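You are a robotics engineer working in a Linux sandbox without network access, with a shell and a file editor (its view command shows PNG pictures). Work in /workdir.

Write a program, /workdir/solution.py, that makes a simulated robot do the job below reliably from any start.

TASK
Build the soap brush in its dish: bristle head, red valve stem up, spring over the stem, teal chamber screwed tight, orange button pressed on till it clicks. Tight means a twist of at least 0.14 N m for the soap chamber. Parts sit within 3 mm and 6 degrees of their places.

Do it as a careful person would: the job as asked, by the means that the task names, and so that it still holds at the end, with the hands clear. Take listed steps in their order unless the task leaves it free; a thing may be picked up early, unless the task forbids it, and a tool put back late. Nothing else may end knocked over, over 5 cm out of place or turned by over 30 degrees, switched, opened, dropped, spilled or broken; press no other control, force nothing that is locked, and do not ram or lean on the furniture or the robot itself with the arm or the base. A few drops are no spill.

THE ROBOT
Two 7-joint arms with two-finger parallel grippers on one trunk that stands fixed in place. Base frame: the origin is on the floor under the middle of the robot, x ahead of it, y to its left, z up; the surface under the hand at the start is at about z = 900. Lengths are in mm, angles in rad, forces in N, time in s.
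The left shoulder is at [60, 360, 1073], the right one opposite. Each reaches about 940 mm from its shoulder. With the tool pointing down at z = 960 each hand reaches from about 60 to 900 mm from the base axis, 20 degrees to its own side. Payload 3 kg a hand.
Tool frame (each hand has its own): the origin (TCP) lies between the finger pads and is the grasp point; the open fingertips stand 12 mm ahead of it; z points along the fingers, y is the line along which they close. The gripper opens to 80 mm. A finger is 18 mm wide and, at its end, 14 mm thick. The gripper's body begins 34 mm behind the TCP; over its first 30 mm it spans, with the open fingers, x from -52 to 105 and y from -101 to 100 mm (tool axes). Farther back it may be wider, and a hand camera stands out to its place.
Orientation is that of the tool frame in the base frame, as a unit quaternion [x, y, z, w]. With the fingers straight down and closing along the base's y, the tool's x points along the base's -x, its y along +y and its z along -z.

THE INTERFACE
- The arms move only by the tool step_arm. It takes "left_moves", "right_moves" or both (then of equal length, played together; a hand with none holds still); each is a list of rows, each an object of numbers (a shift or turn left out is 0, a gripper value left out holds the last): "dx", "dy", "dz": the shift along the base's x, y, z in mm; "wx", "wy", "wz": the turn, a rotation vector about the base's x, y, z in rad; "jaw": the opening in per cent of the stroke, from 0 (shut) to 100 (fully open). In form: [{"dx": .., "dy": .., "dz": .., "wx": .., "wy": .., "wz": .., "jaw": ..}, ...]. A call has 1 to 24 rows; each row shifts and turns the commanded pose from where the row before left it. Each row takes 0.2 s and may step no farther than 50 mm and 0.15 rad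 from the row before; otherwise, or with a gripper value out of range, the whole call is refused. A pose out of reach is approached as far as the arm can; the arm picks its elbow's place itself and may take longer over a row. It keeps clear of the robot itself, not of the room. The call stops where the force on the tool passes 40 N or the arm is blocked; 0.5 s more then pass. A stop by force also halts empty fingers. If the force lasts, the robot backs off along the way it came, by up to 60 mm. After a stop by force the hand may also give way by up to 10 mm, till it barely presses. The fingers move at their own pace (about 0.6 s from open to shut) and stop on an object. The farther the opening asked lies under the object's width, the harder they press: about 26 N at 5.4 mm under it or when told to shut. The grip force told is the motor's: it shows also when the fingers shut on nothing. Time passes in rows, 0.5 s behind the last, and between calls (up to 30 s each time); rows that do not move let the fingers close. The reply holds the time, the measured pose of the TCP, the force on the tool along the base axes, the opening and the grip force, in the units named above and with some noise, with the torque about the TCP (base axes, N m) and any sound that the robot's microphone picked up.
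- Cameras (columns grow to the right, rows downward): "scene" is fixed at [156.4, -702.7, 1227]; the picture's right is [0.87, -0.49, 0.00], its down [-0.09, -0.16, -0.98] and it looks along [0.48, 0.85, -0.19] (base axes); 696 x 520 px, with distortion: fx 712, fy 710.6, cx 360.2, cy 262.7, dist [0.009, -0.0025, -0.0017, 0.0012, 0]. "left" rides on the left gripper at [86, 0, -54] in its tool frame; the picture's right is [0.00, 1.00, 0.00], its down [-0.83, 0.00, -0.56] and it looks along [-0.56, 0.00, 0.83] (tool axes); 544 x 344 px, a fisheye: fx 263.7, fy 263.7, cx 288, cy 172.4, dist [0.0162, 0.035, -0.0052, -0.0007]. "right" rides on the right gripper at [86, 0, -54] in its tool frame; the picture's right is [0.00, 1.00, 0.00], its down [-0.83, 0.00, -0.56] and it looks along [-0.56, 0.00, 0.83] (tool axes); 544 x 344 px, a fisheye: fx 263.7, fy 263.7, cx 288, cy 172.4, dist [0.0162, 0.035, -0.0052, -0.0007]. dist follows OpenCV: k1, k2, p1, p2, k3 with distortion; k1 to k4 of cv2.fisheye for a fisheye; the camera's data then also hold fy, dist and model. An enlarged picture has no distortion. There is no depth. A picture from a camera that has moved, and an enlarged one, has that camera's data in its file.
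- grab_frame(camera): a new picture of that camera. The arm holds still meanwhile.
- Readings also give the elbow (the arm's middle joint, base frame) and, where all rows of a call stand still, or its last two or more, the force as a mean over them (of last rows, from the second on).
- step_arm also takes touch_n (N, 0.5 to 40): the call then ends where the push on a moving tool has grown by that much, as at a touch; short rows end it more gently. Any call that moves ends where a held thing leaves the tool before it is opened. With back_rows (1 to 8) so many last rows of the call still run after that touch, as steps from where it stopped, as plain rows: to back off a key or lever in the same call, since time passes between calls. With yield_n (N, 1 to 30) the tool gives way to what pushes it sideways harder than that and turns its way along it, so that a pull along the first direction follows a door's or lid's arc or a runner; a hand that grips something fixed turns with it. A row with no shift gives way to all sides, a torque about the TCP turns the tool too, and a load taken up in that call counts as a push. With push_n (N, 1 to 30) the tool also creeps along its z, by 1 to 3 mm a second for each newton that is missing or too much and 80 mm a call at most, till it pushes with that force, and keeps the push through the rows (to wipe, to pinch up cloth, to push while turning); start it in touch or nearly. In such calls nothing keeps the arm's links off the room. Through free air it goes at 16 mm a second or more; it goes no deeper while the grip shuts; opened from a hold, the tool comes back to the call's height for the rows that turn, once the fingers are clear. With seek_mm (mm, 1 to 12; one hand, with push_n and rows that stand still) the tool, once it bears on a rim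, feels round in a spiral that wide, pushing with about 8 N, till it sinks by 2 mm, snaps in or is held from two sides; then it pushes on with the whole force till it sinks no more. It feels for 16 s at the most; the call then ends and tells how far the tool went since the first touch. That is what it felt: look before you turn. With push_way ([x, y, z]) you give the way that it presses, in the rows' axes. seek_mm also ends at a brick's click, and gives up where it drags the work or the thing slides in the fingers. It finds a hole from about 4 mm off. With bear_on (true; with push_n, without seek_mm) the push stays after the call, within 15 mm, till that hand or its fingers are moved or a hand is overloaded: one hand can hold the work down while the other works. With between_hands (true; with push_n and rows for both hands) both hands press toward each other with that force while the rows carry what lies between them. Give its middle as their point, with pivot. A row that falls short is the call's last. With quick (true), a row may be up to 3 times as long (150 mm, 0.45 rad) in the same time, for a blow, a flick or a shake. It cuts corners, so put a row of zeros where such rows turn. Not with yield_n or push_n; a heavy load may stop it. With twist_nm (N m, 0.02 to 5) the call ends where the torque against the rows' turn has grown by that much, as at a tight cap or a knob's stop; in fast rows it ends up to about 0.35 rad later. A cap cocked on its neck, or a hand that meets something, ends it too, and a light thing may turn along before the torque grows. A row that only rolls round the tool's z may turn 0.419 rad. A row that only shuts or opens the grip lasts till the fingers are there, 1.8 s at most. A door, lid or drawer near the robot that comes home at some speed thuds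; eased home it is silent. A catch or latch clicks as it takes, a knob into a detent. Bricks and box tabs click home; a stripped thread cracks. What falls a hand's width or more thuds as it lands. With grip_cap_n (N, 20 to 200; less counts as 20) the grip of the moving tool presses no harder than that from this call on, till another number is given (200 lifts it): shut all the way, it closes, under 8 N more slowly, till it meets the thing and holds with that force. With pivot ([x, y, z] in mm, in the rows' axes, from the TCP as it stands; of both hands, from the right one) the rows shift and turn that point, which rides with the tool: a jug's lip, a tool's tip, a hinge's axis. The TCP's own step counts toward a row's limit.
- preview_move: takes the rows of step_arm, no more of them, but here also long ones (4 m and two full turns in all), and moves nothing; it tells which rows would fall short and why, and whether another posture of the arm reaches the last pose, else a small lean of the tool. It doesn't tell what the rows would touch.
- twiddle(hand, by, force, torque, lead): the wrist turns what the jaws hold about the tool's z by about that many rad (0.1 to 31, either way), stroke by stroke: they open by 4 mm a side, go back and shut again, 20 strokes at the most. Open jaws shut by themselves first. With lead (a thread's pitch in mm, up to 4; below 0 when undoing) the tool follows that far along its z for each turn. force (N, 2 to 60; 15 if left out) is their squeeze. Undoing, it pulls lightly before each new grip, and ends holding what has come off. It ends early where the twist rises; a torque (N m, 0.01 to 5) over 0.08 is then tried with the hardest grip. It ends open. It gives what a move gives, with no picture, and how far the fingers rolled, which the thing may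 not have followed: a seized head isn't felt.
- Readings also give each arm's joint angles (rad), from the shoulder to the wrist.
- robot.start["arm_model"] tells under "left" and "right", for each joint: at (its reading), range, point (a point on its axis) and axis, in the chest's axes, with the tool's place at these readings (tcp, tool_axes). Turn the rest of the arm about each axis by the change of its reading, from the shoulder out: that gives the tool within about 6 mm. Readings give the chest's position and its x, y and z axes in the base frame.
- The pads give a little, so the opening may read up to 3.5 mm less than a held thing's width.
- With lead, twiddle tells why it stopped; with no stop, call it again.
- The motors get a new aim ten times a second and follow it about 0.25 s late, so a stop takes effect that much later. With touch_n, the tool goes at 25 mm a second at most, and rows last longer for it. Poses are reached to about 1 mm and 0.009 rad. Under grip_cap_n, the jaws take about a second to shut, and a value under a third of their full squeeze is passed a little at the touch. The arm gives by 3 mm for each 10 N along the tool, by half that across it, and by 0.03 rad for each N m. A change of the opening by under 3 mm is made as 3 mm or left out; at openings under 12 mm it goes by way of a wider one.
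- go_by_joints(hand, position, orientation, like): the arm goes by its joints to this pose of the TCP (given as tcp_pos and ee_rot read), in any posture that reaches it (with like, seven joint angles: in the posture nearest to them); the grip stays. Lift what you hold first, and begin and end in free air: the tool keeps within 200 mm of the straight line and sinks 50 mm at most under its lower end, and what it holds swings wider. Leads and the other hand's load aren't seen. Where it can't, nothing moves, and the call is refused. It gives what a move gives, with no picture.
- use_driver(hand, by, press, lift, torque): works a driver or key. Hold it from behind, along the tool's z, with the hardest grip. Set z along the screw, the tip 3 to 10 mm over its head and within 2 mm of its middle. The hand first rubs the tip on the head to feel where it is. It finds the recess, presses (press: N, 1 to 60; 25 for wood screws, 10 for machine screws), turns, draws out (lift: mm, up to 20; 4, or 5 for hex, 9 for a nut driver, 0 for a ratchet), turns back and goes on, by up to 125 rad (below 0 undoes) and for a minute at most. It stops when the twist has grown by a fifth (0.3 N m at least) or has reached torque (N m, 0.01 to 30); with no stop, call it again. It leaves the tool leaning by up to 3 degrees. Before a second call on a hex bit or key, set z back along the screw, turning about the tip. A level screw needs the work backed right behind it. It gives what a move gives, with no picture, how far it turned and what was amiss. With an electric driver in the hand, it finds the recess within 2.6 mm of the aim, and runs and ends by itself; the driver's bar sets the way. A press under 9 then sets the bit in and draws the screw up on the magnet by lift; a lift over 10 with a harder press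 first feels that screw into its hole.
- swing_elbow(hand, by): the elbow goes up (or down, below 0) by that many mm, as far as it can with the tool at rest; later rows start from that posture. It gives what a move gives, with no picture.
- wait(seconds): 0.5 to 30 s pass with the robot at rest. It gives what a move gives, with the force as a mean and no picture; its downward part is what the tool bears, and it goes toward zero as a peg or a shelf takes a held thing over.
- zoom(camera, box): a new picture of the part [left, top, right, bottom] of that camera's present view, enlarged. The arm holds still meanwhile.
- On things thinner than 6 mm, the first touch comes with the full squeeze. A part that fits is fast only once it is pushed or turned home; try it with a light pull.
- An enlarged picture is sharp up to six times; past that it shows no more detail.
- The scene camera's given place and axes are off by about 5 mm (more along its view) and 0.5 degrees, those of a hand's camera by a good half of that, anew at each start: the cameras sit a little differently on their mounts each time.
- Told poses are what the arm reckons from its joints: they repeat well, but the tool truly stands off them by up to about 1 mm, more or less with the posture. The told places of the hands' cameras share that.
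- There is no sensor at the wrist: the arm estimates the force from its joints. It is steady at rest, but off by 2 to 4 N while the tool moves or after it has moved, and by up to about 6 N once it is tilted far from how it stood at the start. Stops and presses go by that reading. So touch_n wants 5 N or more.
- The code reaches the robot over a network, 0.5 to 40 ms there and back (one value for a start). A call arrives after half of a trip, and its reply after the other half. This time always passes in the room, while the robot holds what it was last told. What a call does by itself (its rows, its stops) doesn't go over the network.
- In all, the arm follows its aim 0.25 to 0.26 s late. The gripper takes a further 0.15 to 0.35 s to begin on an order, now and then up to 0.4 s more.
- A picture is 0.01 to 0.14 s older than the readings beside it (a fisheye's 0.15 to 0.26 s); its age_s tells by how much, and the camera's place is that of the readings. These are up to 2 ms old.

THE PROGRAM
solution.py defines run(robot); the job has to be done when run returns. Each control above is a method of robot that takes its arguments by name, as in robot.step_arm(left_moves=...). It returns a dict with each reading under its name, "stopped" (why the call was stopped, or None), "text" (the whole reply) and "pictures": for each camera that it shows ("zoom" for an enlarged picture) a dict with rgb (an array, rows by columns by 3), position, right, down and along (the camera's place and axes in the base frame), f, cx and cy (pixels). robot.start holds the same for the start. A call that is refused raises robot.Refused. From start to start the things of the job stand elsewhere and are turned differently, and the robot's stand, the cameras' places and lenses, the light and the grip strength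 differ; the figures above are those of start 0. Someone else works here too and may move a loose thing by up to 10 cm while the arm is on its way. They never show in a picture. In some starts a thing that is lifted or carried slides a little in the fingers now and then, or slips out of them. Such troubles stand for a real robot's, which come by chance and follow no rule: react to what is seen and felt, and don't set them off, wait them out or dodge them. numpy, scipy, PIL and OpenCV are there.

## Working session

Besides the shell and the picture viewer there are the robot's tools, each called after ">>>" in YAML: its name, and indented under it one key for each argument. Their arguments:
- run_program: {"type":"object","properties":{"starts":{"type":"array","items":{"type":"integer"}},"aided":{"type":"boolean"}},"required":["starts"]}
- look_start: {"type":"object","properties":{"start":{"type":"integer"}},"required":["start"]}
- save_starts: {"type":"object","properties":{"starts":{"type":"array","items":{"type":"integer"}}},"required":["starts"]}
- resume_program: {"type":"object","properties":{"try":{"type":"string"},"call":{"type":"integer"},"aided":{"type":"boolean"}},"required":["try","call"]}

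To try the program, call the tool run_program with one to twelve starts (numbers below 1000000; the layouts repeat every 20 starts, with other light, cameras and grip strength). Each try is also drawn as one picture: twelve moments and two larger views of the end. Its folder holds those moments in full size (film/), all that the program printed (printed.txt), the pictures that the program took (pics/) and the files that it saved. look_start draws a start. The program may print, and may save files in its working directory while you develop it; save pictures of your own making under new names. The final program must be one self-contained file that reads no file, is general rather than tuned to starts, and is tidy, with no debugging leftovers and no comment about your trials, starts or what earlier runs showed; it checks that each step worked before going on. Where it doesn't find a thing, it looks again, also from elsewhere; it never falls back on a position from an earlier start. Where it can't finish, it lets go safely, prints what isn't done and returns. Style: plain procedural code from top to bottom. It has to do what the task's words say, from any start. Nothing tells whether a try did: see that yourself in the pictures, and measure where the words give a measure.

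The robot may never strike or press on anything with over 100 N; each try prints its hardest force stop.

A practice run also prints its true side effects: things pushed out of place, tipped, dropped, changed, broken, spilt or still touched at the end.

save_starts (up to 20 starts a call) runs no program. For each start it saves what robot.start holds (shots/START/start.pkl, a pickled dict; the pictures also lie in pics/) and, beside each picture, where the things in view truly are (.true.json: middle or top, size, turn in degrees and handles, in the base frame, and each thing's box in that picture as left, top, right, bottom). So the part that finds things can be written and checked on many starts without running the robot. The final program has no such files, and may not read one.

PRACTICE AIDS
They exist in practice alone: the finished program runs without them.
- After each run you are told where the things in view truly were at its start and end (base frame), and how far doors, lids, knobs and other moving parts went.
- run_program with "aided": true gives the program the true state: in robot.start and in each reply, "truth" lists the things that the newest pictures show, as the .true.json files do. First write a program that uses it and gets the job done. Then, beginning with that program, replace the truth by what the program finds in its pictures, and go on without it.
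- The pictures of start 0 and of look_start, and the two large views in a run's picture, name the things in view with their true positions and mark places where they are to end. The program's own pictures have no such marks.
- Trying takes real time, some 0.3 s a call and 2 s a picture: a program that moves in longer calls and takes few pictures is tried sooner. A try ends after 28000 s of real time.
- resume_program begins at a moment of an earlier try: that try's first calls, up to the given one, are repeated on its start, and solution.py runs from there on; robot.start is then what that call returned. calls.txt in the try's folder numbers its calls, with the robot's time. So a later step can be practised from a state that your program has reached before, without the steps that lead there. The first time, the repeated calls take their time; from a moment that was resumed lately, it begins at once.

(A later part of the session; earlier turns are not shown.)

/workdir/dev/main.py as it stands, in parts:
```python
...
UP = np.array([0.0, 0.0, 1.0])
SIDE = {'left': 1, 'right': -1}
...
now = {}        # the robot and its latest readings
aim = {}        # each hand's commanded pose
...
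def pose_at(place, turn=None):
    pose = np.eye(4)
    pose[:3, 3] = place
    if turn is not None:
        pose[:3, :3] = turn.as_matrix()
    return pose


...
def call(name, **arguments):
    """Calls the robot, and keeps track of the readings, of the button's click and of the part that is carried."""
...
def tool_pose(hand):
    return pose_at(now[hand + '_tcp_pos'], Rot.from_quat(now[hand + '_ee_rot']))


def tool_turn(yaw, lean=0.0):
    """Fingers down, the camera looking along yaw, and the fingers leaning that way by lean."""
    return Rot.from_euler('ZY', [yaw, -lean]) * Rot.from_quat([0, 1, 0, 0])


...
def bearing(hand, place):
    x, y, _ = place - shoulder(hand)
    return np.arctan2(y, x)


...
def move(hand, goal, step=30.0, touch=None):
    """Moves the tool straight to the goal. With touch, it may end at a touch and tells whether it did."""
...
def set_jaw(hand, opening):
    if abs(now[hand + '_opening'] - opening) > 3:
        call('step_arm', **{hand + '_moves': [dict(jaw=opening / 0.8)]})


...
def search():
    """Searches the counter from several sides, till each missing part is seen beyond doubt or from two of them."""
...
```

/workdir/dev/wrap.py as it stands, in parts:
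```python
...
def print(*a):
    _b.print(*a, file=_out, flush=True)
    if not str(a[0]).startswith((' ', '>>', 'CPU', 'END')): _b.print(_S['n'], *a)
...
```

View /workdir/runs/051_start140/film.png

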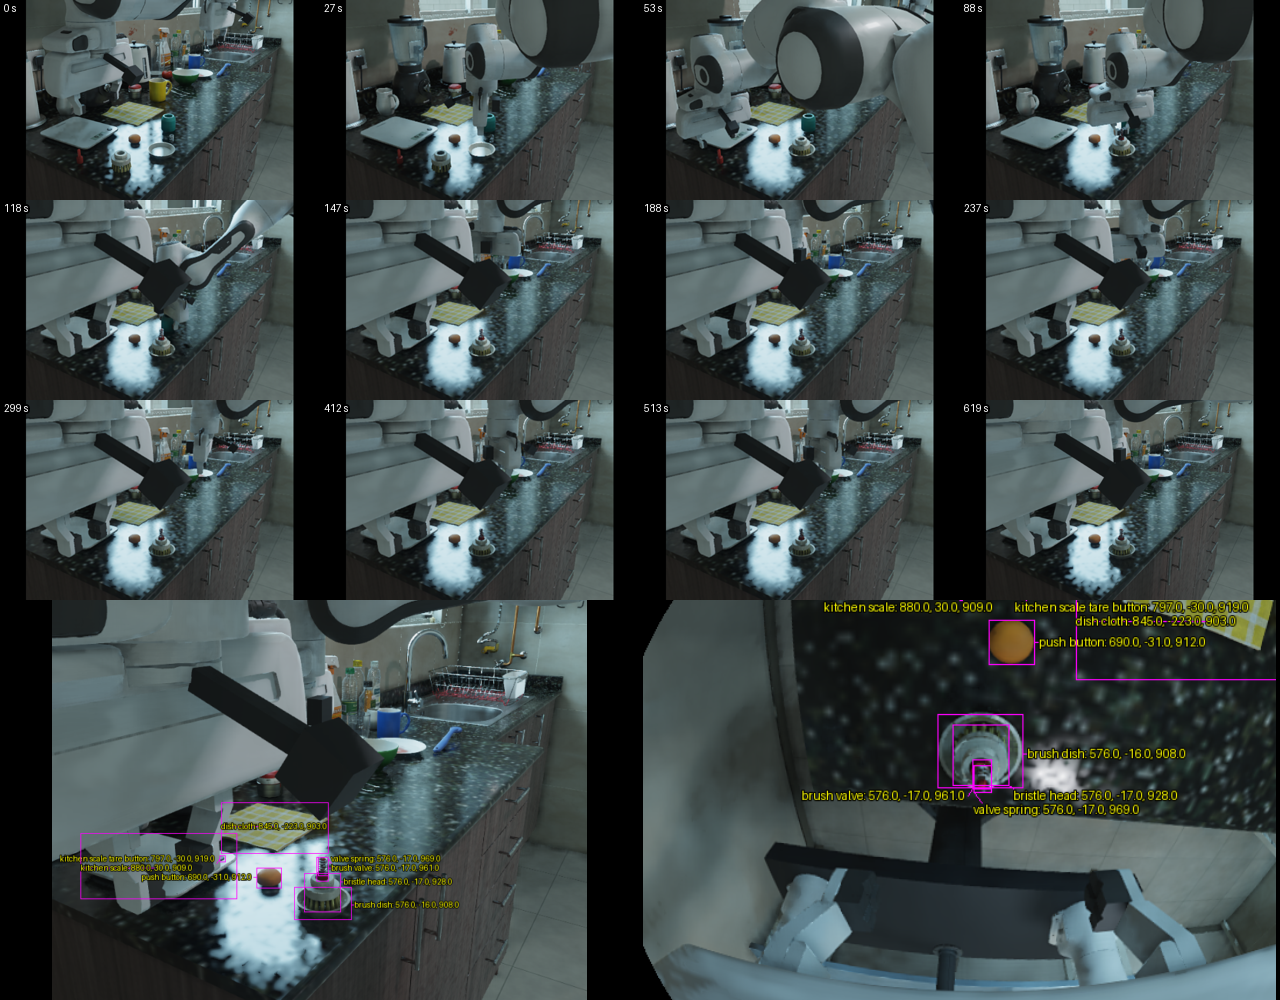

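```bash
cd /workdir && python3 - <<'E'
import re,glob,numpy as np
for d in sorted(glob.glob('runs/051_start*')):
    t=open(d+'/log.txt').read(); line=[]; st=np.zeros(2)
    for m in re.finditer(r'>> centre ?\n(.*?)(?=\n>>|\nThe brush|\nTrouble)',t,re.S):
        o=[]
        for a,b,c,e,rest in re.findall(r'fit_resting dish q\S+ \[(\S+) (\S+) .*\n.*fit_resting chamber q\S+ \[(\S+) (\S+).*(\n.*fit_near spring.*)?',m[1]):
            D=np.array([a,b],float); C=np.array([c,e],float)
            if rest:
                q,x,y=re.search(r'q(\S+) \[(\S+) (\S+)',rest).groups(); st=np.array([x,y],float)-C
            o.append(f'{np.hypot(*(C-D)):.1f}/{np.hypot(*(C+st-D)):.1f}'+(f'(q{q})' if rest else ''))
        line.append(' -> '.join(o))
    tw=len(re.findall(r"twist_nm.*STOP",t)); print(d[-8:],' | '.join(line),'; twist stops',tw,'; snap',t.count('HEARD snap'))
E
grep -n "#" dev/main.py | grep -v -- "-----" | cut -c1-150
```

```text
start136 0.5/0.4(q0.99) | 1.2/0.3 ; twist stops 2 ; snap 1
start137 1.4/2.6(q0.90) -> 1.7/0.4(q1.06) | 1.2/0.9 ; twist stops 2 ; snap 1
start138 2.6/2.8(q0.73) -> 0.4/1.3(q0.96) | 1.2/1.4 ; twist stops 2 ; snap 1
start139 1.1/0.7(q0.99) | 0.8/0.4 ; twist stops 2 ; snap 1
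start140  ; twist stops 0 ; snap 0
start141 1.4/2.7(q1.08) -> 1.4/0.1(q0.86) | 1.4/0.2 ; twist stops 2 ; snap 1
start142 1.3/1.3(q1.01) | 1.6/1.6 ; twist stops 3 ; snap 1
start143 1.8/1.6(q1.16) -> 0.5/0.5(q1.33) | 0.7/0.7 ; twist stops 2 ; snap 1
start144 1.3/1.6(q1.03) | 0.9/1.3 ; twist stops 2 ; snap 1
start145 1.0/1.8(q1.14) -> 1.3/0.9(q1.08) | 1.1/0.9 ; twist stops 2 ; snap 1
start146 1.3/1.5(q1.21) | 1.2/1.4 ; twist stops 2 ; snap 1
start147 1.2/2.1(q1.25) -> 0.4/0.4(q1.29) | 0.5/0.4 ; twist stops 2 ; snap 1
18:# Profiles as (radius, height over the foot, kind of edge), from the foot outward and up.
38:# The share of each part's outline that usually lies on sharp edges. The quality of a fit is measured against
39:# that; FAIR is enough for it to count, SURE puts it beyond doubt.
43:# For each part: what it goes on, its foot's height over the counter there, and how it is gripped.
51:now = {}        # the robot and its latest readings
52:aim = {}        # each hand's commanded pose
53:offsets = {}    # how far each hand's camera sits from its told place, in tool axes
54:places = {}     # each part's pose
55:views = {}      # the picture in which it was last seen
56:tops = []       # the heights to which parts at rest have reached
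57:vacated = []    # places on the counter from which an upright part was taken
58:missing = {}    # for each part that has to be searched for, where to begin
59:misses = []     # where a part was expected and not seen, as (name, place)
60:barred = []     # turns of the hand that did not work out, as (name of the part worked at, yaw)
61:load = {}       # the part that is being carried: its name, hand, pose in the tool, and where to set it down
62:built = []      # the parts that sit in the dish
63:stray = [0, 0]  # how far the spring, which has some play on the stem, stands off the chamber's axis
64:done = set()    # 'tight' once the chamber is, 'clicked' once the button has
315:        # The button is soft, and as narrow as the grip makes it.
377:    # Edges that all run one way, as those of furniture do, prove nothing.
418:        # Seen end on, the spring's coils would fit any ring.
486:            # Of two poses that fit alike, the one that explains more edges is the likelier.
607:        # A hand that leans far cannot be swung about freely, so it goes upright in between.
778:    # Parts that are fastened to each other stay together, whether they are seen or not.
832:    # A hand that leans far is best held with its wrist to one side and toward the robot, and well off the counter.
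1044:        # The picture tells least along the camera's direction, so further trials spread along it.
1085:    # It is run a little past the end of its thread under a light push, and then tightened under a firm one.
```

```bash
cd /workdir && cp dev/main.py solution.py && cmp dev/main_v8.py solution.py && wc -l solution.py && grep -c -E "truth|pickle|open\(|_LOG" solution.py
```

```text
1213 solution.py
0
```

>>> run_program:
  starts: [208,209,210,211,212,213,214,215,216,217]
  aided: false

```text
start 208: the program ran to its end; ended at 238 s after 144 calls; force stops 0; side effects: none; picture: runs/052_start208/film.png
truly, at the start (base frame, mm): brush dish middle [581.0, -94.0, 908.0], turned 41.0 degrees; bristle head middle [461.0, 164.0, 923.0], turned 65.0 degrees; brush valve middle [458.0, 14.0, 922.0], turned -26.0 degrees; valve spring middle [629.0, 141.0, 912.0], turned -50.0 degrees; soap chamber middle [641.0, 4.0, 926.0], turned -97.0 degrees; push button middle [516.0, 55.0, 912.0], turned -147.0 degrees; kitchen scale tare button middle [655.0, 189.0, 919.0], slid to -0.0 (shut 0.0, open 2.0); kitchen scale middle [672.0, 290.0, 909.0], turned -42.0 degrees; dish cloth middle [825.0, 86.0, 904.0], its own corners [[692.0, 86.0, 903.0], [826.0, -47.0, 904.0], [957.0, 89.0, 903.0], [825.0, 217.0, 903.0]], 100% lying open
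truly, at the end (base frame, mm): brush dish middle [582.0, -95.0, 908.0], turned 39.0 degrees; bristle head middle [581.0, -95.0, 928.0], turned 12.0 degrees; brush valve middle [581.0, -94.0, 961.0], turned -71.0 degrees; valve spring middle [582.0, -94.0, 969.0], turned -115.0 degrees; soap chamber middle [581.0, -95.0, 965.0], turned -68.0 degrees; push button middle [581.0, -95.0, 997.0], turned -162.0 degrees; kitchen scale tare button middle [655.0, 189.0, 919.0], slid to -0.0 (shut 0.0, open 2.0); dish cloth middle [825.0, 86.0, 904.0], its own corners [[692.0, 86.0, 903.0], [826.0, -47.0, 904.0], [957.0, 89.0, 903.0], [825.0, 217.0, 903.0]], 100% lying open; mug of coffee middle [972.0, -67.0, 947.0], turned -75.0 degrees
truly, parts that move: kitchen scale tare button slides from 0 (shut) to 2 (open) mm: -0 at the start, -0 to -0 on the way, -0 at the end; blender speed dial turns from 0 (shut) to 120 (open) degrees: 0 at the start, 0 to 0 on the way, 0 at the end; left crockery cupboard door turns from 0 (shut) to 100 (open) degrees: 0 at the start, 0 to 0 on the way, 0 at the end; dial turns from 0 (shut) to 355 (open) degrees: 0 at the start, 0 to 0 on the way, 0 at the end
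Trouble: the head slipped out of the fingers.
The brush is built.

start 209: the program ran to its end; ended at 225 s after 143 calls; force stops 0; side effects: none; picture: runs/052_start209/film.png
truly, at the start (base frame, mm): brush dish middle [598.0, 73.0, 908.0], turned -81.0 degrees; bristle head middle [593.0, 185.0, 923.0], turned 57.0 degrees; brush valve middle [712.0, -33.0, 922.0], turned -178.0 degrees; valve spring middle [526.0, -5.0, 912.0], turned -4.0 degrees; soap chamber middle [585.0, -74.0, 926.0], turned -42.0 degrees; push button middle [708.0, 60.0, 912.0], turned 174.0 degrees; mug of coffee middle [840.0, -335.0, 947.0], turned -120.0 degrees; dish cloth middle [845.0, -123.0, 904.0], its own corners [[750.0, -28.0, 903.0], [751.0, -217.0, 904.0], [939.0, -214.0, 903.0], [937.0, -31.0, 903.0]], 100% lying open; blender speed dial middle [987.0, -130.0, 985.0], turned to 0.0 degrees (shut 0.0, open 120.0); dial middle [960.0, -290.0, 948.0], turned to 0.0 degrees (shut 0.0, open 355.0); kitchen scale tare button middle [797.0, 70.0, 919.0], slid to -0.0 (shut 0.0, open 2.0); kitchen timer middle [960.0, -290.0, 917.0], turned -90.0 degrees; blender jug middle [1080.0, -155.0, 1153.0], turned -90.0 degrees
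truly, at the end (base frame, mm): brush dish middle [598.0, 73.0, 908.0], turned -83.0 degrees; bristle head middle [599.0, 72.0, 928.0], turned 0.0 degrees; brush valve middle [599.0, 72.0, 961.0], turned 137.0 degrees; valve spring middle [599.0, 72.0, 969.0], turned -71.0 degrees; soap chamber middle [599.0, 72.0, 965.0], turned -71.0 degrees; push button middle [599.0, 72.0, 997.0], turned 111.0 degrees; kitchen scale tare button middle [797.0, 70.0, 919.0], slid to -0.0 (shut 0.0, open 2.0); kitchen scale middle [880.0, 130.0, 909.0], turned -87.0 degrees; dish cloth middle [845.0, -123.0, 904.0], its own corners [[750.0, -28.0, 903.0], [751.0, -217.0, 904.0], [939.0, -214.0, 903.0], [937.0, -31.0, 903.0]], 100% lying open
truly, parts that move: blender speed dial turns from 0 (shut) to 120 (open) degrees: 0 at the start, 0 to 0 on the way, 0 at the end; dial turns from 0 (shut) to 355 (open) degrees: 0 at the start, 0 to 0 on the way, 0 at the end; kitchen scale tare button slides from 0 (shut) to 2 (open) mm: -0 at the start, -0 to -0 on the way, -0 at the end; left crockery cupboard door turns from 0 (shut) to 100 (open) degrees: 0 at the start, 0 to 0 on the way, 0 at the end
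The brush is built.

start 210: the program ran to its end; ended at 222 s after 145 calls; force stops 0; side effects: none; picture: runs/052_start210/film.png
truly, at the start (base frame, mm): brush dish middle [407.0, 13.0, 908.0], turned -151.0 degrees; bristle head middle [365.0, 135.0, 923.0], turned -60.0 degrees; brush valve middle [320.0, 73.0, 922.0], turned 177.0 degrees; valve spring middle [588.0, 69.0, 912.0], turned -135.0 degrees; soap chamber middle [479.0, 155.0, 926.0], turned -126.0 degrees; push button middle [641.0, 15.0, 912.0], turned 99.0 degrees; kitchen scale tare button middle [584.0, 189.0, 919.0], slid to -0.0 (shut 0.0, open 2.0); kitchen scale middle [601.0, 290.0, 909.0], turned -42.0 degrees; knob middle [749.0, 495.0, 1175.0], turned -45.0 degrees; mug of coffee middle [902.0, -67.0, 947.0], turned -75.0 degrees; dish cloth middle [754.0, 87.0, 904.0], its own corners [[621.0, 87.0, 903.0], [755.0, -47.0, 904.0], [886.0, 89.0, 903.0], [754.0, 217.0, 903.0]], 100% lying open
truly, at the end (base frame, mm): brush dish middle [407.0, 13.0, 908.0], turned -153.0 degrees; bristle head middle [407.0, 14.0, 928.0], turned -112.0 degrees; brush valve middle [408.0, 14.0, 961.0], turned 129.0 degrees; valve spring middle [407.0, 14.0, 969.0], turned -180.0 degrees; soap chamber middle [407.0, 14.0, 965.0], turned -162.0 degrees; push button middle [407.0, 14.0, 997.0], turned 127.0 degrees; kitchen scale tare button middle [584.0, 189.0, 919.0], slid to -0.0 (shut 0.0, open 2.0); knob middle [749.0, 495.0, 1175.0], turned -45.0 degrees; kitchen scale middle [601.0, 290.0, 909.0], turned -42.0 degrees; kitchen roll middle [749.0, 495.0, 1024.0], turned -45.0 degrees; dish cloth middle [754.0, 87.0, 904.0], its own corners [[621.0, 87.0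, 903.0], [755.0, -47.0, 904.0], [886.0, 89.0, 903.0], [754.0, 217.0, 903.0]], 100% lying open
truly, parts that move: kitchen scale tare button slides from 0 (shut) to 2 (open) mm: -0 at the start, -0 to -0 on the way, -0 at the end; blender speed dial turns from 0 (shut) to 120 (open) degrees: 0 at the start, 0 to 0 on the way, 0 at the end; left crockery cupboard door turns from 0 (shut) to 100 (open) degrees: 0 at the start, 0 to 0 on the way, 0 at the end; dial turns from 0 (shut) to 355 (open) degrees: 0 at the start, 0 to 0 on the way, 0 at the end
The brush is built.

start 211: the program ran to its end; ended at 244 s after 155 calls; force stops 0; side effects: none; picture: runs/052_start211/film.png
truly, at the start (base frame, mm): brush dish middle [418.0, 19.0, 908.0], turned 50.0 degrees; bristle head middle [303.0, 55.0, 923.0], turned 92.0 degrees; brush valve middle [526.0, -166.0, 922.0], turned 89.0 degrees; valve spring middle [586.0, -79.0, 912.0], turned -124.0 degrees; soap chamber middle [485.0, -61.0, 926.0], turned -129.0 degrees; push button middle [545.0, 37.0, 912.0], turned -155.0 degrees; knob middle [749.0, 425.0, 1175.0], turned -45.0 degrees; kitchen scale middle [601.0, 219.0, 909.0], turned -42.0 degrees; kitchen scale tare button middle [584.0, 119.0, 919.0], slid to -0.0 (shut 0.0, open 2.0); kitchen roll middle [749.0, 425.0, 1024.0], turned -45.0 degrees; milk jug middle [799.0, 269.0, 950.0], turned -135.0 degrees; blender jug middle [944.0, 159.0, 1153.0], turned -45.0 degrees; blender speed dial middle [861.0, 112.0, 985.0], turned to 0.0 degrees (shut 0.0, open 120.0); dish cloth middle [755.0, 16.0, 904.0], its own corners [[621.0, 16.0, 903.0], [755.0, -117.0, 904.0], [886.0, 18.0, 903.0], [754.0, 146.0, 903.0]], 100%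 lying open; kitchen roll stand middle [749.0, 425.0, 1037.0], turned -45.0 degrees; blender middle [926.0, 177.0, 975.0], turned -45.0 degrees
truly, at the end (base frame, mm): brush dish middle [419.0, 19.0, 908.0], turned 48.0 degrees; bristle head middle [418.0, 20.0, 928.0], turned 37.0 degrees; brush valve middle [418.0, 20.0, 961.0], turned 72.0 degrees; valve spring middle [419.0, 20.0, 969.0], turned -147.0 degrees; soap chamber middle [418.0, 20.0, 965.0], turned -122.0 degrees; push button middle [418.0, 21.0, 998.0], turned -147.0 degrees; kitchen scale tare button middle [584.0, 119.0, 919.0], slid to -0.0 (shut 0.0, open 2.0); kitchen scale middle [601.0, 219.0, 909.0], turned -42.0 degrees; knob middle [749.0, 425.0, 1175.0], turned -45.0 degrees; dish cloth middle [755.0, 16.0, 904.0], its own corners [[621.0, 16.0, 903.0], [755.0, -117.0, 904.0], [886.0, 18.0, 903.0], [754.0, 146.0, 903.0]], 100% lying open; kitchen roll middle [749.0, 425.0, 1024.0], turned -45.0 degrees
truly, parts that move: kitchen scale tare button slides from 0 (shut) to 2 (open) mm: -0 at the start, -0 to -0 on the way, -0 at the end; blender speed dial turns from 0 (shut) to 120 (open) degrees: 0 at the start, 0 to 0 on the way, 0 at the end; dial turns from 0 (shut) to 355 (open) degrees: 0 at the start, 0 to 0 on the way, 0 at the end; left crockery cupboard door turns from 0 (shut) to 100 (open) degrees: 0 at the start, 0 to 0 on the way, 0 at the end
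The brush is built.

start 212: the program ran to its end; ended at 214 s after 137 calls; force stops 0; side effects: none; picture: runs/052_start212/film.png
truly, at the start (base frame, mm): brush dish middle [455.0, -39.0, 908.0], turned 122.0 degrees; bristle head middle [448.0, 156.0, 923.0], turned 49.0 degrees; brush valve middle [407.0, 34.0, 922.0], turned 62.0 degrees; valve spring middle [551.0, -103.0, 912.0], turned 18.0 degrees; soap chamber middle [633.0, -64.0, 926.0], turned -156.0 degrees; push button middle [564.0, 4.0, 912.0], turned 167.0 degrees; kitchen scale tare button middle [620.0, 154.0, 919.0], slid to -0.0 (shut 0.0, open 2.0); kitchen scale middle [636.0, 255.0, 909.0], turned -42.0 degrees; kitchen roll middle [785.0, 460.0, 1024.0], turned -45.0 degrees; blender lid middle [962.0, 213.0, 1262.0], turned -45.0 degrees
truly, at the end (base frame, mm): brush dish middle [455.0, -38.0, 908.0], turned 118.0 degrees; bristle head middle [456.0, -39.0, 928.0], turned -47.0 degrees; brush valve middle [456.0, -39.0, 961.0], turned -15.0 degrees; valve spring middle [455.0, -40.0, 969.0], turned -53.0 degrees; soap chamber middle [456.0, -39.0, 965.0], turned 62.0 degrees; push button middle [456.0, -38.0, 998.0], turned 140.0 degrees; kitchen scale tare button middle [620.0, 154.0, 919.0], slid to -0.0 (shut 0.0, open 2.0); knob middle [785.0, 460.0, 1175.0], turned -45.0 degrees; kitchen scale middle [636.0, 255.0, 909.0], turned -42.0 degrees; dish cloth middle [790.0, 51.0, 904.0], its own corners [[656.0, 51.0, 903.0], [790.0, -82.0, 904.0], [922.0, 54.0, 903.0], [790.0, 182.0, 903.0]], 100% lying open; kitchen roll middle [785.0, 460.0, 1024.0], turned -45.0 degrees
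truly, parts that move: kitchen scale tare button slides from 0 (shut) to 2 (open) mm: -0 at the start, -0 to -0 on the way, -0 at the end; blender speed dial turns from 0 (shut) to 120 (open) degrees: 0 at the start, 0 to 0 on the way, 0 at the end; dial turns from 0 (shut) to 355 (open) degrees: 0 at the start, 0 to 0 on the way, 0 at the end
The brush is built.

start 213: the program ran to its end; ended at 242 s after 159 calls; force stops 0; side effects: none; picture: runs/052_start213/film.png
truly, at the start (base frame, mm): brush dish middle [441.0, 141.0, 908.0], turned 154.0 degrees; bristle head middle [361.0, 218.0, 923.0], turned -177.0 degrees; brush valve middle [535.0, 79.0, 922.0], turned -63.0 degrees; valve spring middle [413.0, -28.0, 912.0], turned -49.0 degrees; soap chamber middle [571.0, -46.0, 926.0], turned -169.0 degrees; push button middle [461.0, -59.0, 912.0], turned 20.0 degrees; kitchen scale tare button middle [584.0, 189.0, 919.0], slid to -0.0 (shut 0.0, open 2.0); kitchen scale middle [601.0, 290.0, 909.0], turned -42.0 degrees; mug of coffee middle [902.0, -67.0, 947.0], turned -75.0 degrees; dish cloth middle [754.0, 87.0, 904.0], its own corners [[621.0, 87.0, 903.0], [755.0, -47.0, 904.0], [886.0, 89.0, 903.0], [754.0, 217.0, 903.0]], 100% lying open; kitchen roll middle [749.0, 495.0, 1024.0], turned -45.0 degrees
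truly, at the end (base frame, mm): brush dish middle [441.0, 141.0, 908.0], turned 152.0 degrees; bristle head middle [441.0, 141.0, 928.0], turned 138.0 degrees; brush valve middle [441.0, 140.0, 961.0], turned -105.0 degrees; valve spring middle [442.0, 141.0, 969.0], turned -118.0 degrees; soap chamber middle [441.0, 141.0, 965.0], turned -177.0 degrees; push button middle [441.0, 141.0, 997.0], turned -23.0 degrees; kitchen scale tare button middle [584.0, 189.0, 919.0], slid to -0.0 (shut 0.0, open 2.0); kitchen scale middle [601.0, 290.0, 909.0], turned -42.0 degrees; dish cloth middle [754.0, 87.0, 904.0], its own corners [[621.0, 87.0, 903.0], [755.0, -47.0, 904.0], [886.0, 89.0, 903.0], [754.0, 217.0, 903.0]], 100% lying open
truly, parts that move: kitchen scale tare button slides from 0 (shut) to 2 (open) mm: -0 at the start, -0 to -0 on the way, -0 at the end; blender speed dial turns from 0 (shut) to 120 (open) degrees: 0 at the start, 0 to 0 on the way, 0 at the end; dial turns from 0 (shut) to 355 (open) degrees: 0 at the start, 0 to 0 on the way, 0 at the end; left crockery cupboard door turns from 0 (shut) to 100 (open) degrees: 0 at the start, 0 to 0 on the way, 0 at the end
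The brush is built.

start 214: the program ran to its end; ended at 238 s after 158 calls; force stops 0; side effects: none; picture: runs/052_start214/film.png
truly, at the start (base frame, mm): brush dish middle [560.0, -165.0, 908.0], turned -47.0 degrees; bristle head middle [413.0, 92.0, 923.0], turned -18.0 degrees; brush valve middle [462.0, 33.0, 922.0], turned 74.0 degrees; valve spring middle [529.0, -35.0, 912.0], turned 128.0 degrees; soap chamber middle [625.0, -44.0, 926.0], turned -22.0 degrees; push button middle [476.0, -71.0, 912.0], turned 75.0 degrees; kitchen scale tare button middle [584.0, 118.0, 919.0], slid to -0.0 (shut 0.0, open 2.0); kitchen scale middle [601.0, 219.0, 909.0], turned -42.0 degrees; milk jug middle [799.0, 269.0, 950.0], turned -135.0 degrees; dish cloth middle [755.0, 16.0, 904.0], its own corners [[621.0, 16.0, 903.0], [755.0, -118.0, 904.0], [886.0, 18.0, 903.0], [755.0, 146.0, 903.0]], 100% lying open; kitchen roll middle [750.0, 424.0, 1024.0], turned -45.0 degrees; blender speed dial middle [861.0, 111.0, 985.0], turned to 0.0 degrees (shut 0.0, open 120.0); blender jug middle [944.0, 159.0, 1153.0], turned -45.0 degrees; kitchen roll stand middle [750.0, 424.0, 1037.0], turned -45.0 degrees; blender middle [926.0, 177.0, 975.0], turned -45.0 degrees; mug of coffee middle [902.0, -138.0, 947.0], turned -75.0 degrees
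truly, at the end (base frame, mm): brush dish middle [560.0, -165.0, 908.0], turned -48.0 degrees; bristle head middle [560.0, -165.0, 928.0], turned -75.0 degrees; brush valve middle [561.0, -165.0, 961.0], turned 19.0 degrees; valve spring middle [561.0, -165.0, 969.0], turned 43.0 degrees; soap chamber middle [560.0, -165.0, 965.0], turned -134.0 degrees; push button middle [560.0, -165.0, 997.0], turned 75.0 degrees; dish cloth middle [755.0, 16.0, 904.0], its own corners [[621.0, 16.0, 903.0], [755.0, -118.0, 904.0], [886.0, 18.0, 903.0], [755.0, 146.0, 903.0]], 100% lying open; kitchen scale tare button middle [584.0, 118.0, 919.0], slid to -0.0 (shut 0.0, open 2.0); mug of coffee middle [902.0, -138.0, 947.0], turned -75.0 degrees; blender speed dial middle [861.0, 111.0, 985.0], turned to 0.0 degrees (shut 0.0, open 120.0)
truly, parts that move: kitchen scale tare button slides from 0 (shut) to 2 (open) mm: -0 at the start, -0 to -0 on the way, -0 at the end; blender speed dial turns from 0 (shut) to 120 (open) degrees: 0 at the start, 0 to 0 on the way, 0 at the end; dial turns from 0 (shut) to 355 (open) degrees: 0 at the start, 0 to 0 on the way, 0 at the end; left crockery cupboard door turns from 0 (shut) to 100 (open) degrees: 0 at the start, 0 to 0 on the way, 0 at the end
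The brush is built.

start 215: the program ran to its end; ended at 252 s after 159 calls; force stops 0; side effects: none; picture: runs/052_start215/film.png
truly, at the start (base frame, mm): brush dish middle [424.0, 89.0, 908.0], turned -41.0 degrees; bristle head middle [381.0, 214.0, 923.0], turned 37.0 degrees; brush valve middle [290.0, 109.0, 922.0], turned -68.0 degrees; valve spring middle [380.0, -16.0, 912.0], turned -7.0 degrees; soap chamber middle [546.0, 43.0, 926.0], turned -107.0 degrees; push button middle [457.0, -9.0, 912.0], turned 63.0 degrees; kitchen scale middle [601.0, 290.0, 909.0], turned -42.0 degrees; kitchen scale tare button middle [584.0, 189.0, 919.0], slid to -0.0 (shut 0.0, open 2.0); dish cloth middle [755.0, 86.0, 904.0], its own corners [[621.0, 86.0, 903.0], [755.0, -47.0, 904.0], [886.0, 89.0, 903.0], [755.0, 217.0, 903.0]], 100% lying open; mug of coffee middle [902.0, -67.0, 947.0], turned -75.0 degrees; blender speed dial middle [861.0, 182.0, 985.0], turned to 0.0 degrees (shut 0.0, open 120.0); kitchen roll middle [750.0, 495.0, 1024.0], turned -45.0 degrees
truly, at the end (base frame, mm): brush dish middle [424.0, 89.0, 908.0], turned -42.0 degrees; bristle head middle [424.0, 89.0, 928.0], turned -16.0 degrees; brush valve middle [424.0, 89.0, 961.0], turned -99.0 degrees; valve spring middle [425.0, 89.0, 969.0], turned -21.0 degrees; soap chamber middle [424.0, 89.0, 965.0], turned -155.0 degrees; push button middle [424.0, 89.0, 997.0], turned 54.0 degrees; kitchen scale tare button middle [584.0, 189.0, 919.0], slid to -0.0 (shut 0.0, open 2.0); kitchen scale middle [601.0, 290.0, 909.0], turned -42.0 degrees; dish cloth middle [755.0, 86.0, 904.0], its own corners [[621.0, 86.0, 903.0], [755.0, -47.0, 904.0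], [886.0, 89.0, 903.0], [755.0, 217.0, 903.0]], 100% lying open
truly, parts that move: kitchen scale tare button slides from 0 (shut) to 2 (open) mm: -0 at the start, -0 to -0 on the way, -0 at the end; blender speed dial turns from 0 (shut) to 120 (open) degrees: 0 at the start, 0 to 0 on the way, 0 at the end; left crockery cupboard door turns from 0 (shut) to 100 (open) degrees: 0 at the start, 0 to 0 on the way, 0 at the end; dial turns from 0 (shut) to 355 (open) degrees: 0 at the start, 0 to 0 on the way, 0 at the end
Trouble: the hand met something beside the chamber.
The brush is built.

start 216: the program ran to its end; ended at 306 s after 185 calls; force stops 0; side effects: none; picture: runs/052_start216/film.png
truly, at the start (base frame, mm): brush dish middle [409.0, 26.0, 908.0], turned -45.0 degrees; bristle head middle [471.0, -148.0, 923.0], turned -158.0 degrees; brush valve middle [450.0, 83.0, 922.0], turned -120.0 degrees; valve spring middle [550.0, -72.0, 912.0], turned 83.0 degrees; soap chamber middle [577.0, -10.0, 926.0], turned 70.0 degrees; push button middle [468.0, -39.0, 912.0], turned -80.0 degrees; kitchen scale middle [601.0, 219.0, 909.0], turned -42.0 degrees; kitchen scale tare button middle [584.0, 119.0, 919.0], slid to -0.0 (shut 0.0, open 2.0); knob middle [749.0, 425.0, 1175.0], turned -45.0 degrees; kitchen roll middle [749.0, 425.0, 1024.0], turned -45.0 degrees; kitchen roll stand middle [749.0, 425.0, 1037.0], turned -45.0 degrees; milk jug middle [799.0, 269.0, 950.0], turned -135.0 degrees; mug of coffee middle [902.0, -138.0, 947.0], turned -75.0 degrees; dish cloth middle [755.0, 16.0, 904.0], its own corners [[621.0, 16.0, 903.0], [755.0, -117.0, 904.0], [886.0, 18.0, 903.0], [754.0, 146.0, 903.0]],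 100% lying open
truly, at the end (base frame, mm): brush dish middle [410.0, 26.0, 908.0], turned -46.0 degrees; bristle head middle [411.0, 25.0, 928.0], turned 140.0 degrees; brush valve middle [411.0, 26.0, 961.0], turned 117.0 degrees; valve spring middle [411.0, 26.0, 969.0], turned 83.0 degrees; soap chamber middle [411.0, 25.0, 965.0], turned 5.0 degrees; push button middle [411.0, 25.0, 998.0], turned 103.0 degrees; kitchen scale tare button middle [584.0, 119.0, 919.0], slid to -0.0 (shut 0.0, open 2.0); kitchen scale middle [601.0, 219.0, 909.0], turned -42.0 degrees; dish cloth middle [755.0, 16.0, 904.0], its own corners [[621.0, 16.0, 903.0], [755.0, -117.0, 904.0], [886.0, 18.0, 903.0], [754.0, 146.0, 903.0]], 100% lying open
truly, parts that move: kitchen scale tare button slides from 0 (shut) to 2 (open) mm: -0 at the start, -0 to -0 on the way, -0 at the end; blender speed dial turns from 0 (shut) to 120 (open) degrees: 0 at the start, 0 to 0 on the way, 0 at the end; dial turns from 0 (shut) to 355 (open) degrees: 0 at the start, 0 to 0 on the way, 0 at the end; left crockery cupboard door turns from 0 (shut) to 100 (open) degrees: 0 at the start, 0 to 0 on the way, 0 at the end
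The brush is built.

start 217: the program ran to its end; ended at 230 s after 146 calls; force stops 0; side effects: none; picture: runs/052_start217/film.png
truly, at the start (base frame, mm): brush dish middle [436.0, 16.0, 908.0], turned -51.0 degrees; bristle head middle [384.0, 112.0, 923.0], turned -40.0 degrees; brush valve middle [347.0, 64.0, 922.0], turned -91.0 degrees; valve spring middle [607.0, -97.0, 912.0], turned 150.0 degrees; soap chamber middle [547.0, -23.0, 926.0], turned -84.0 degrees; push button middle [517.0, 122.0, 912.0], turned -163.0 degrees; kitchen scale middle [636.0, 255.0, 909.0], turned -42.0 degrees; kitchen scale tare button middle [620.0, 154.0, 919.0], slid to -0.0 (shut 0.0, open 2.0); kitchen roll middle [785.0, 460.0, 1024.0], turned -45.0 degrees; milk jug middle [834.0, 304.0, 950.0], turned -135.0 degrees; kitchen roll stand middle [785.0, 460.0, 1037.0], turned -45.0 degrees; mug of coffee middle [937.0, -103.0, 947.0], turned -75.0 degrees; blender speed dial middle [896.0, 147.0, 985.0], turned to 0.0 degrees (shut 0.0, open 120.0); dish cloth middle [790.0, 51.0, 904.0], its own corners [[656.0, 51.0, 903.0], [790.0, -82.0, 904.0], [922.0, 53.0, 903.0], [790.0, 181.0, 903.0]], 100% lying open; blender lid middle [962.0, 212.0, 1262.0], turned -45.0 degrees; blender jug middle [979.0, 194.0, 1153.0], turned -45.0 degrees
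truly, at the end (base frame, mm): brush dish middle [436.0, 15.0, 908.0], turned -53.0 degrees; bristle head middle [436.0, 16.0, 928.0], turned -50.0 degrees; brush valve middle [436.0, 16.0, 961.0], turned -136.0 degrees; valve spring middle [436.0, 15.0, 969.0], turned 158.0 degrees; soap chamber middle [436.0, 16.0, 965.0], turned 161.0 degrees; push button middle [436.0, 16.0, 997.0], turned 137.0 degrees; kitchen scale tare button middle [620.0, 154.0, 919.0], slid to -0.0 (shut 0.0, open 2.0); kitchen scale middle [636.0, 255.0, 909.0], turned -42.0 degrees; dish cloth middle [790.0, 51.0, 904.0], its own corners [[656.0, 51.0, 903.0], [790.0, -82.0, 904.0], [922.0, 53.0, 903.0], [790.0, 181.0, 903.0]], 100% lying open
truly, parts that move: kitchen scale tare button slides from 0 (shut) to 2 (open) mm: -0 at the start, -0 to -0 on the way, -0 at the end; blender speed dial turns from 0 (shut) to 120 (open) degrees: 0 at the start, 0 to 0 on the way, 0 at the end; dial turns from 0 (shut) to 355 (open) degrees: 0 at the start, 0 to 0 on the way, 0 at the end
The brush is built.
```

```bash
cd /workdir && cat > dev/ends.py <<'E'
import sys,glob
from PIL import Image, ImageDraw
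ds=sorted(glob.glob(sys.argv[1])); W=Image.new('RGB',(1300,260*((len(ds)+4)//5)))
for i,d in enumerate(ds):
    f=sorted(glob.glob(d+'/pics/*_zoom.png'),key=lambda f:int(f.split('/')[-1].split('_')[0]))[-2]
    im=Image.open(f).convert('RGB').resize((260,260)); ImageDraw.Draw(im).text((4,4),d[-8:],fill=(255,255,0)); W.paste(im,((i%5)*260,(i//5)*260))
W.save('/tmp/a.png')
E
python3 dev/ends.py 'runs/052_start*'
python3 - <<'E'
import glob
from PIL import Image, ImageDraw
fs=sorted(glob.glob('/workdir/runs/052_start215/pics/*_zoom.png'),key=lambda f:int(f.split('/')[-1].split('_')[0]))
print(len(fs)); fs=fs[-28:-4]
W=Image.new('RGB',(1280,160*3))
for i,f in enumerate(fs):
    im=Image.open(f).convert('RGB').resize((160,160)); ImageDraw.Draw(im).text((4,4),f.split('/')[-1][:3],fill=(255,255,0)); W.paste(im,((i%8)*160,(i//8)*160))
W.save('/tmp/b.png')
E
grep -c zoom runs/052_start216/calls.txt; tail -62 runs/052_start216/calls.txt | awk '{printf "%s", substr($4,1,1)}'
```

```text
47
67
ssssssssssssssssssszzzzssssssssszzzsssszsssssszsssszzssssszzzs
```

View /tmp/a.png

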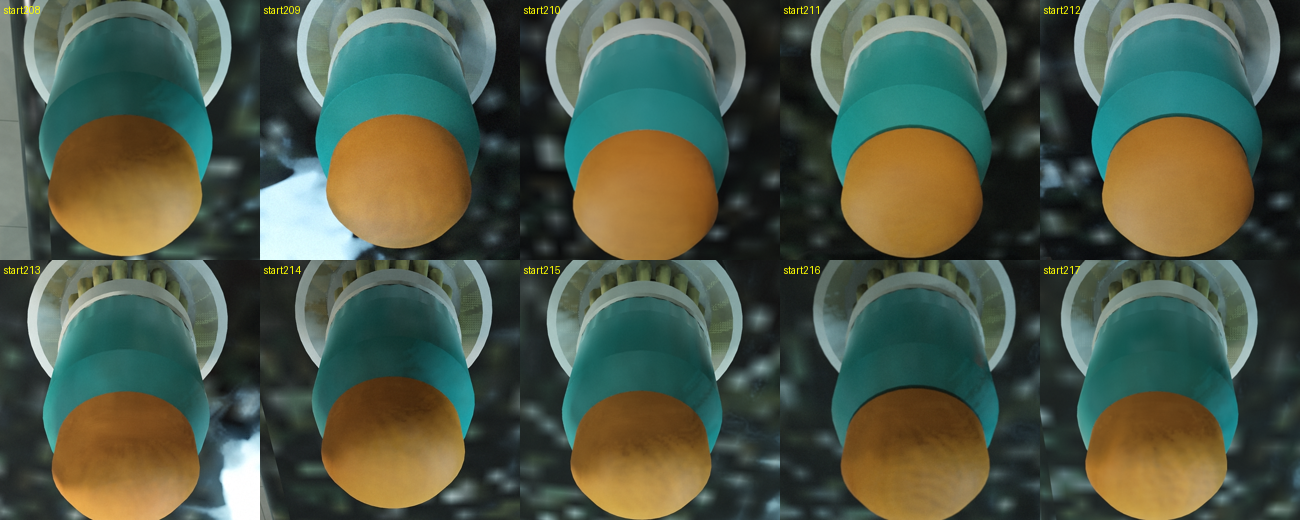

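View /tmp/b.png

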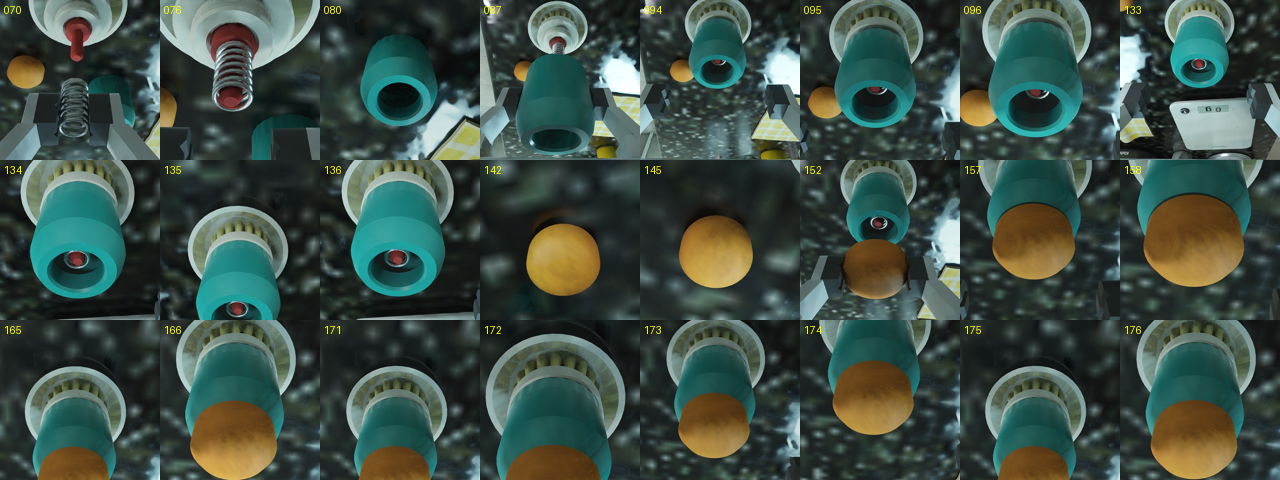

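```bash
cd /workdir && cat > dev/pulltest.py <<'E'


def run(robot):
    now.update(robot.start, robot=robot)
    aim.update({hand: tool_pose(hand) for hand in SIDE})
    hand = min(SIDE, key=lambda h: aim[h][2, 3])
    def truth(tag):
        r = robot.grab_frame(camera=hand)
        T = {t['name']: t for t in r['truth']}
        print(tag, {n: (T[n]['centre'], T[n]['tilt']) for n in ('brush dish', 'bristle head', 'soap chamber', 'push button') if n in T}, now[hand + '_ft_force'], now[hand + '_opening'])
        return T
    T = truth('before')
    x, y, _ = T['push button']['centre']
    p = np.array([x, y, 1006.0])
    tool = pose_at(p, tool_turn(bearing(hand, p)))
    move(hand, pose_at(40 * UP) @ tool)
    set_jaw(hand, 56)
    move(hand, tool, step=5)
    set_jaw(hand, 0)
    truth('gripped')
    move(hand, pose_at(20 * UP) @ tool, step=4)
    truth('lifted')
    for k in range(2):
        call('step_arm', quick=True, **{hand + '_moves': [dict(dz=100), {}, dict(dz=-100), {}]})
    truth('shaken')
E
cat dev/main.py dev/pulltest.py > solution.py; tail -1 runs/052_start211/calls.txt runs/052_start212/calls.txt runs/052_start216/calls.txt 2>/dev/null || for s in 211 212 216; do tail -n1 runs/052_start$s/calls.txt; done
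```

```text
155 244.5 s step_arm
137 214.1 s step_arm
185 306.4 s step_arm
```

>>> resume_program:
  try: "runs/052_start211"
  call: 155
  aided: true

```text
start 211: the program ran to its end; ended at 256 s after 11 calls; force stops 0; side effects: sb button is still touched; picture: runs/053_start211/film.png
truly, at the start (base frame, mm): brush dish middle [418.0, 19.0, 908.0], turned 50.0 degrees; bristle head middle [303.0, 55.0, 923.0], turned 92.0 degrees; brush valve middle [526.0, -166.0, 922.0], turned 89.0 degrees; valve spring middle [586.0, -79.0, 912.0], turned -124.0 degrees; soap chamber middle [485.0, -61.0, 926.0], turned -129.0 degrees; push button middle [545.0, 37.0, 912.0], turned -155.0 degrees; knob middle [749.0, 425.0, 1175.0], turned -45.0 degrees; kitchen scale middle [601.0, 219.0, 909.0], turned -42.0 degrees; kitchen scale tare button middle [584.0, 119.0, 919.0], slid to -0.0 (shut 0.0, open 2.0); kitchen roll middle [749.0, 425.0, 1024.0], turned -45.0 degrees; milk jug middle [799.0, 269.0, 950.0], turned -135.0 degrees; blender jug middle [944.0, 159.0, 1153.0], turned -45.0 degrees; blender speed dial middle [861.0, 112.0, 985.0], turned to 0.0 degrees (shut 0.0, open 120.0); dish cloth middle [755.0, 16.0, 904.0], its own corners [[621.0, 16.0, 903.0], [755.0, -117.0, 904.0], [886.0, 18.0, 903.0], [754.0, 146.0, 903.0]], 100% lying open; kitchen roll stand middle [749.0, 425.0, 1037.0], turned -45.0 degrees; blender middle [926.0, 177.0, 975.0], turned -45.0 degrees
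truly, at the end (base frame, mm): brush dish middle [419.0, 19.0, 908.0], turned 48.0 degrees; bristle head middle [418.0, 21.0, 948.0], turned 37.0 degrees; brush valve middle [418.0, 21.0, 981.0], turned 72.0 degrees; valve spring middle [418.0, 21.0, 989.0], turned -146.0 degrees; soap chamber middle [418.0, 21.0, 986.0], turned -122.0 degrees; push button middle [418.0, 21.0, 1019.0], turned -147.0 degrees; kitchen scale tare button middle [584.0, 119.0, 919.0], slid to -0.0 (shut 0.0, open 2.0); kitchen scale middle [601.0, 219.0, 909.0], turned -42.0 degrees; dish cloth middle [755.0, 16.0, 904.0], its own corners [[621.0, 16.0, 903.0], [755.0, -117.0, 904.0], [886.0, 18.0, 903.0], [754.0, 146.0, 903.0]], 100% lying open; knob middle [749.0, 425.0, 1175.0], turned -45.0 degrees; kitchen roll middle [749.0, 425.0, 1024.0], turned -45.0 degrees
truly, parts that move: kitchen scale tare button slides from 0 (shut) to 2 (open) mm: -0 at the start, -0 to -0 on the way, -0 at the end; blender speed dial turns from 0 (shut) to 120 (open) degrees: 0 at the start, 0 to 0 on the way, 0 at the end; dial turns from 0 (shut) to 355 (open) degrees: 0 at the start, 0 to 0 on the way, 0 at the end; left crockery cupboard door turns from 0 (shut) to 100 (open) degrees: 0 at the start, 0 to 0 on the way, 0 at the end
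before {'brush dish': ([419.0, 19.0, 908.0], 0), 'bristle head': ([418.0, 20.0, 928.0], 0), 'soap chamber': ([418.0, 20.0, 965.0], 0), 'push button': ([418.0, 21.0, 998.0], 0)} [0.8, 0.4, -1.7] 72.0
gripped {'brush dish': ([419.0, 19.0, 908.0], 0), 'bristle head': ([418.0, 20.0, 928.0], 0), 'soap chamber': ([418.0, 21.0, 965.0], 0), 'push button': ([418.0, 21.0, 998.0], 0)} [0.8, 0.7, 1.0] 38.5
lifted {'brush dish': ([419.0, 19.0, 908.0], 0), 'bristle head': ([418.0, 21.0, 949.0], 0), 'soap chamber': ([417.0, 21.0, 986.0], 0), 'push button': ([418.0, 21.0, 1019.0], 0)} [1.2, 0.0, -1.8] 38.5
shaken {'brush dish': ([419.0, 19.0, 908.0], 0), 'bristle head': ([418.0, 21.0, 948.0], 0), 'soap chamber': ([418.0, 21.0, 985.0], 0), 'push button': ([418.0, 21.0, 1019.0], 0)} [1.7, -0.3, -0.9] 38.5
```

>>> resume_program:
  try: "runs/052_start216"
  call: 185
  aided: true

```text
start 216: the program ran to its end; ended at 318 s after 11 calls; force stops 0; side effects: sb button is still touched; picture: runs/054_start216/film.png
truly, at the start (base frame, mm): brush dish middle [409.0, 26.0, 908.0], turned -45.0 degrees; bristle head middle [471.0, -148.0, 923.0], turned -158.0 degrees; brush valve middle [450.0, 83.0, 922.0], turned -120.0 degrees; valve spring middle [550.0, -72.0, 912.0], turned 83.0 degrees; soap chamber middle [577.0, -10.0, 926.0], turned 70.0 degrees; push button middle [468.0, -39.0, 912.0], turned -80.0 degrees; kitchen scale middle [601.0, 219.0, 909.0], turned -42.0 degrees; kitchen scale tare button middle [584.0, 119.0, 919.0], slid to -0.0 (shut 0.0, open 2.0); knob middle [749.0, 425.0, 1175.0], turned -45.0 degrees; kitchen roll middle [749.0, 425.0, 1024.0], turned -45.0 degrees; kitchen roll stand middle [749.0, 425.0, 1037.0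], turned -45.0 degrees; milk jug middle [799.0, 269.0, 950.0], turned -135.0 degrees; mug of coffee middle [902.0, -138.0, 947.0], turned -75.0 degrees; dish cloth middle [755.0, 16.0, 904.0], its own corners [[621.0, 16.0, 903.0], [755.0, -117.0, 904.0], [886.0, 18.0, 903.0], [754.0, 146.0, 903.0]], 100% lying open
truly, at the end (base frame, mm): brush dish middle [410.0, 26.0, 908.0], turned -46.0 degrees; bristle head middle [411.0, 26.0, 948.0], turned 140.0 degrees; soap chamber middle [411.0, 26.0, 985.0], turned 5.0 degrees; push button middle [411.0, 26.0, 1018.0], turned 103.0 degrees; kitchen scale tare button middle [584.0, 119.0, 919.0], slid to -0.0 (shut 0.0, open 2.0); kitchen scale middle [601.0, 219.0, 909.0], turned -42.0 degrees; dish cloth middle [755.0, 16.0, 904.0], its own corners [[621.0, 16.0, 903.0], [755.0, -117.0, 904.0], [886.0, 18.0, 903.0], [754.0, 146.0, 903.0]], 100% lying open
truly, parts that move: kitchen scale tare button slides from 0 (shut) to 2 (open) mm: -0 at the start, -0 to -0 on the way, -0 at the end; blender speed dial turns from 0 (shut) to 120 (open) degrees: 0 at the start, 0 to 0 on the way, 0 at the end; dial turns from 0 (shut) to 355 (open) degrees: 0 at the start, 0 to 0 on the way, 0 at the end; left crockery cupboard door turns from 0 (shut) to 100 (open) degrees: 0 at the start, 0 to 0 on the way, 0 at the end
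before {'brush dish': ([410.0, 26.0, 908.0], 0), 'bristle head': ([411.0, 25.0, 928.0], 0), 'soap chamber': ([411.0, 25.0, 965.0], 0), 'push button': ([411.0, 25.0, 998.0], 0)} [-1.7, -1.8, 0.9] 72.2
gripped {'brush dish': ([410.0, 26.0, 908.0], 0), 'bristle head': ([410.0, 26.0, 928.0], 0), 'soap chamber': ([410.0, 26.0, 965.0], 0), 'push button': ([410.0, 25.0, 998.0], 0)} [-0.7, -0.9, 4.3] 38.1
lifted {'brush dish': ([410.0, 26.0, 908.0], 0), 'bristle head': ([410.0, 26.0, 947.0], 0), 'soap chamber': ([410.0, 26.0, 984.0], 0), 'push button': ([411.0, 25.0, 1017.0], 0)} [-0.9, -1.1, -1.9] 38.1
shaken {'brush dish': ([410.0, 26.0, 908.0], 0), 'bristle head': ([411.0, 26.0, 948.0], 0), 'soap chamber': ([411.0, 26.0, 985.0], 0), 'push button': ([411.0, 26.0, 1018.0], 0)} [0.6, -1.5, 0.3] 38.1
```

```bash
cd /workdir && cp dev/main.py solution.py && cmp solution.py runs/052_start208/solution.py && echo same
```

```text
same
```

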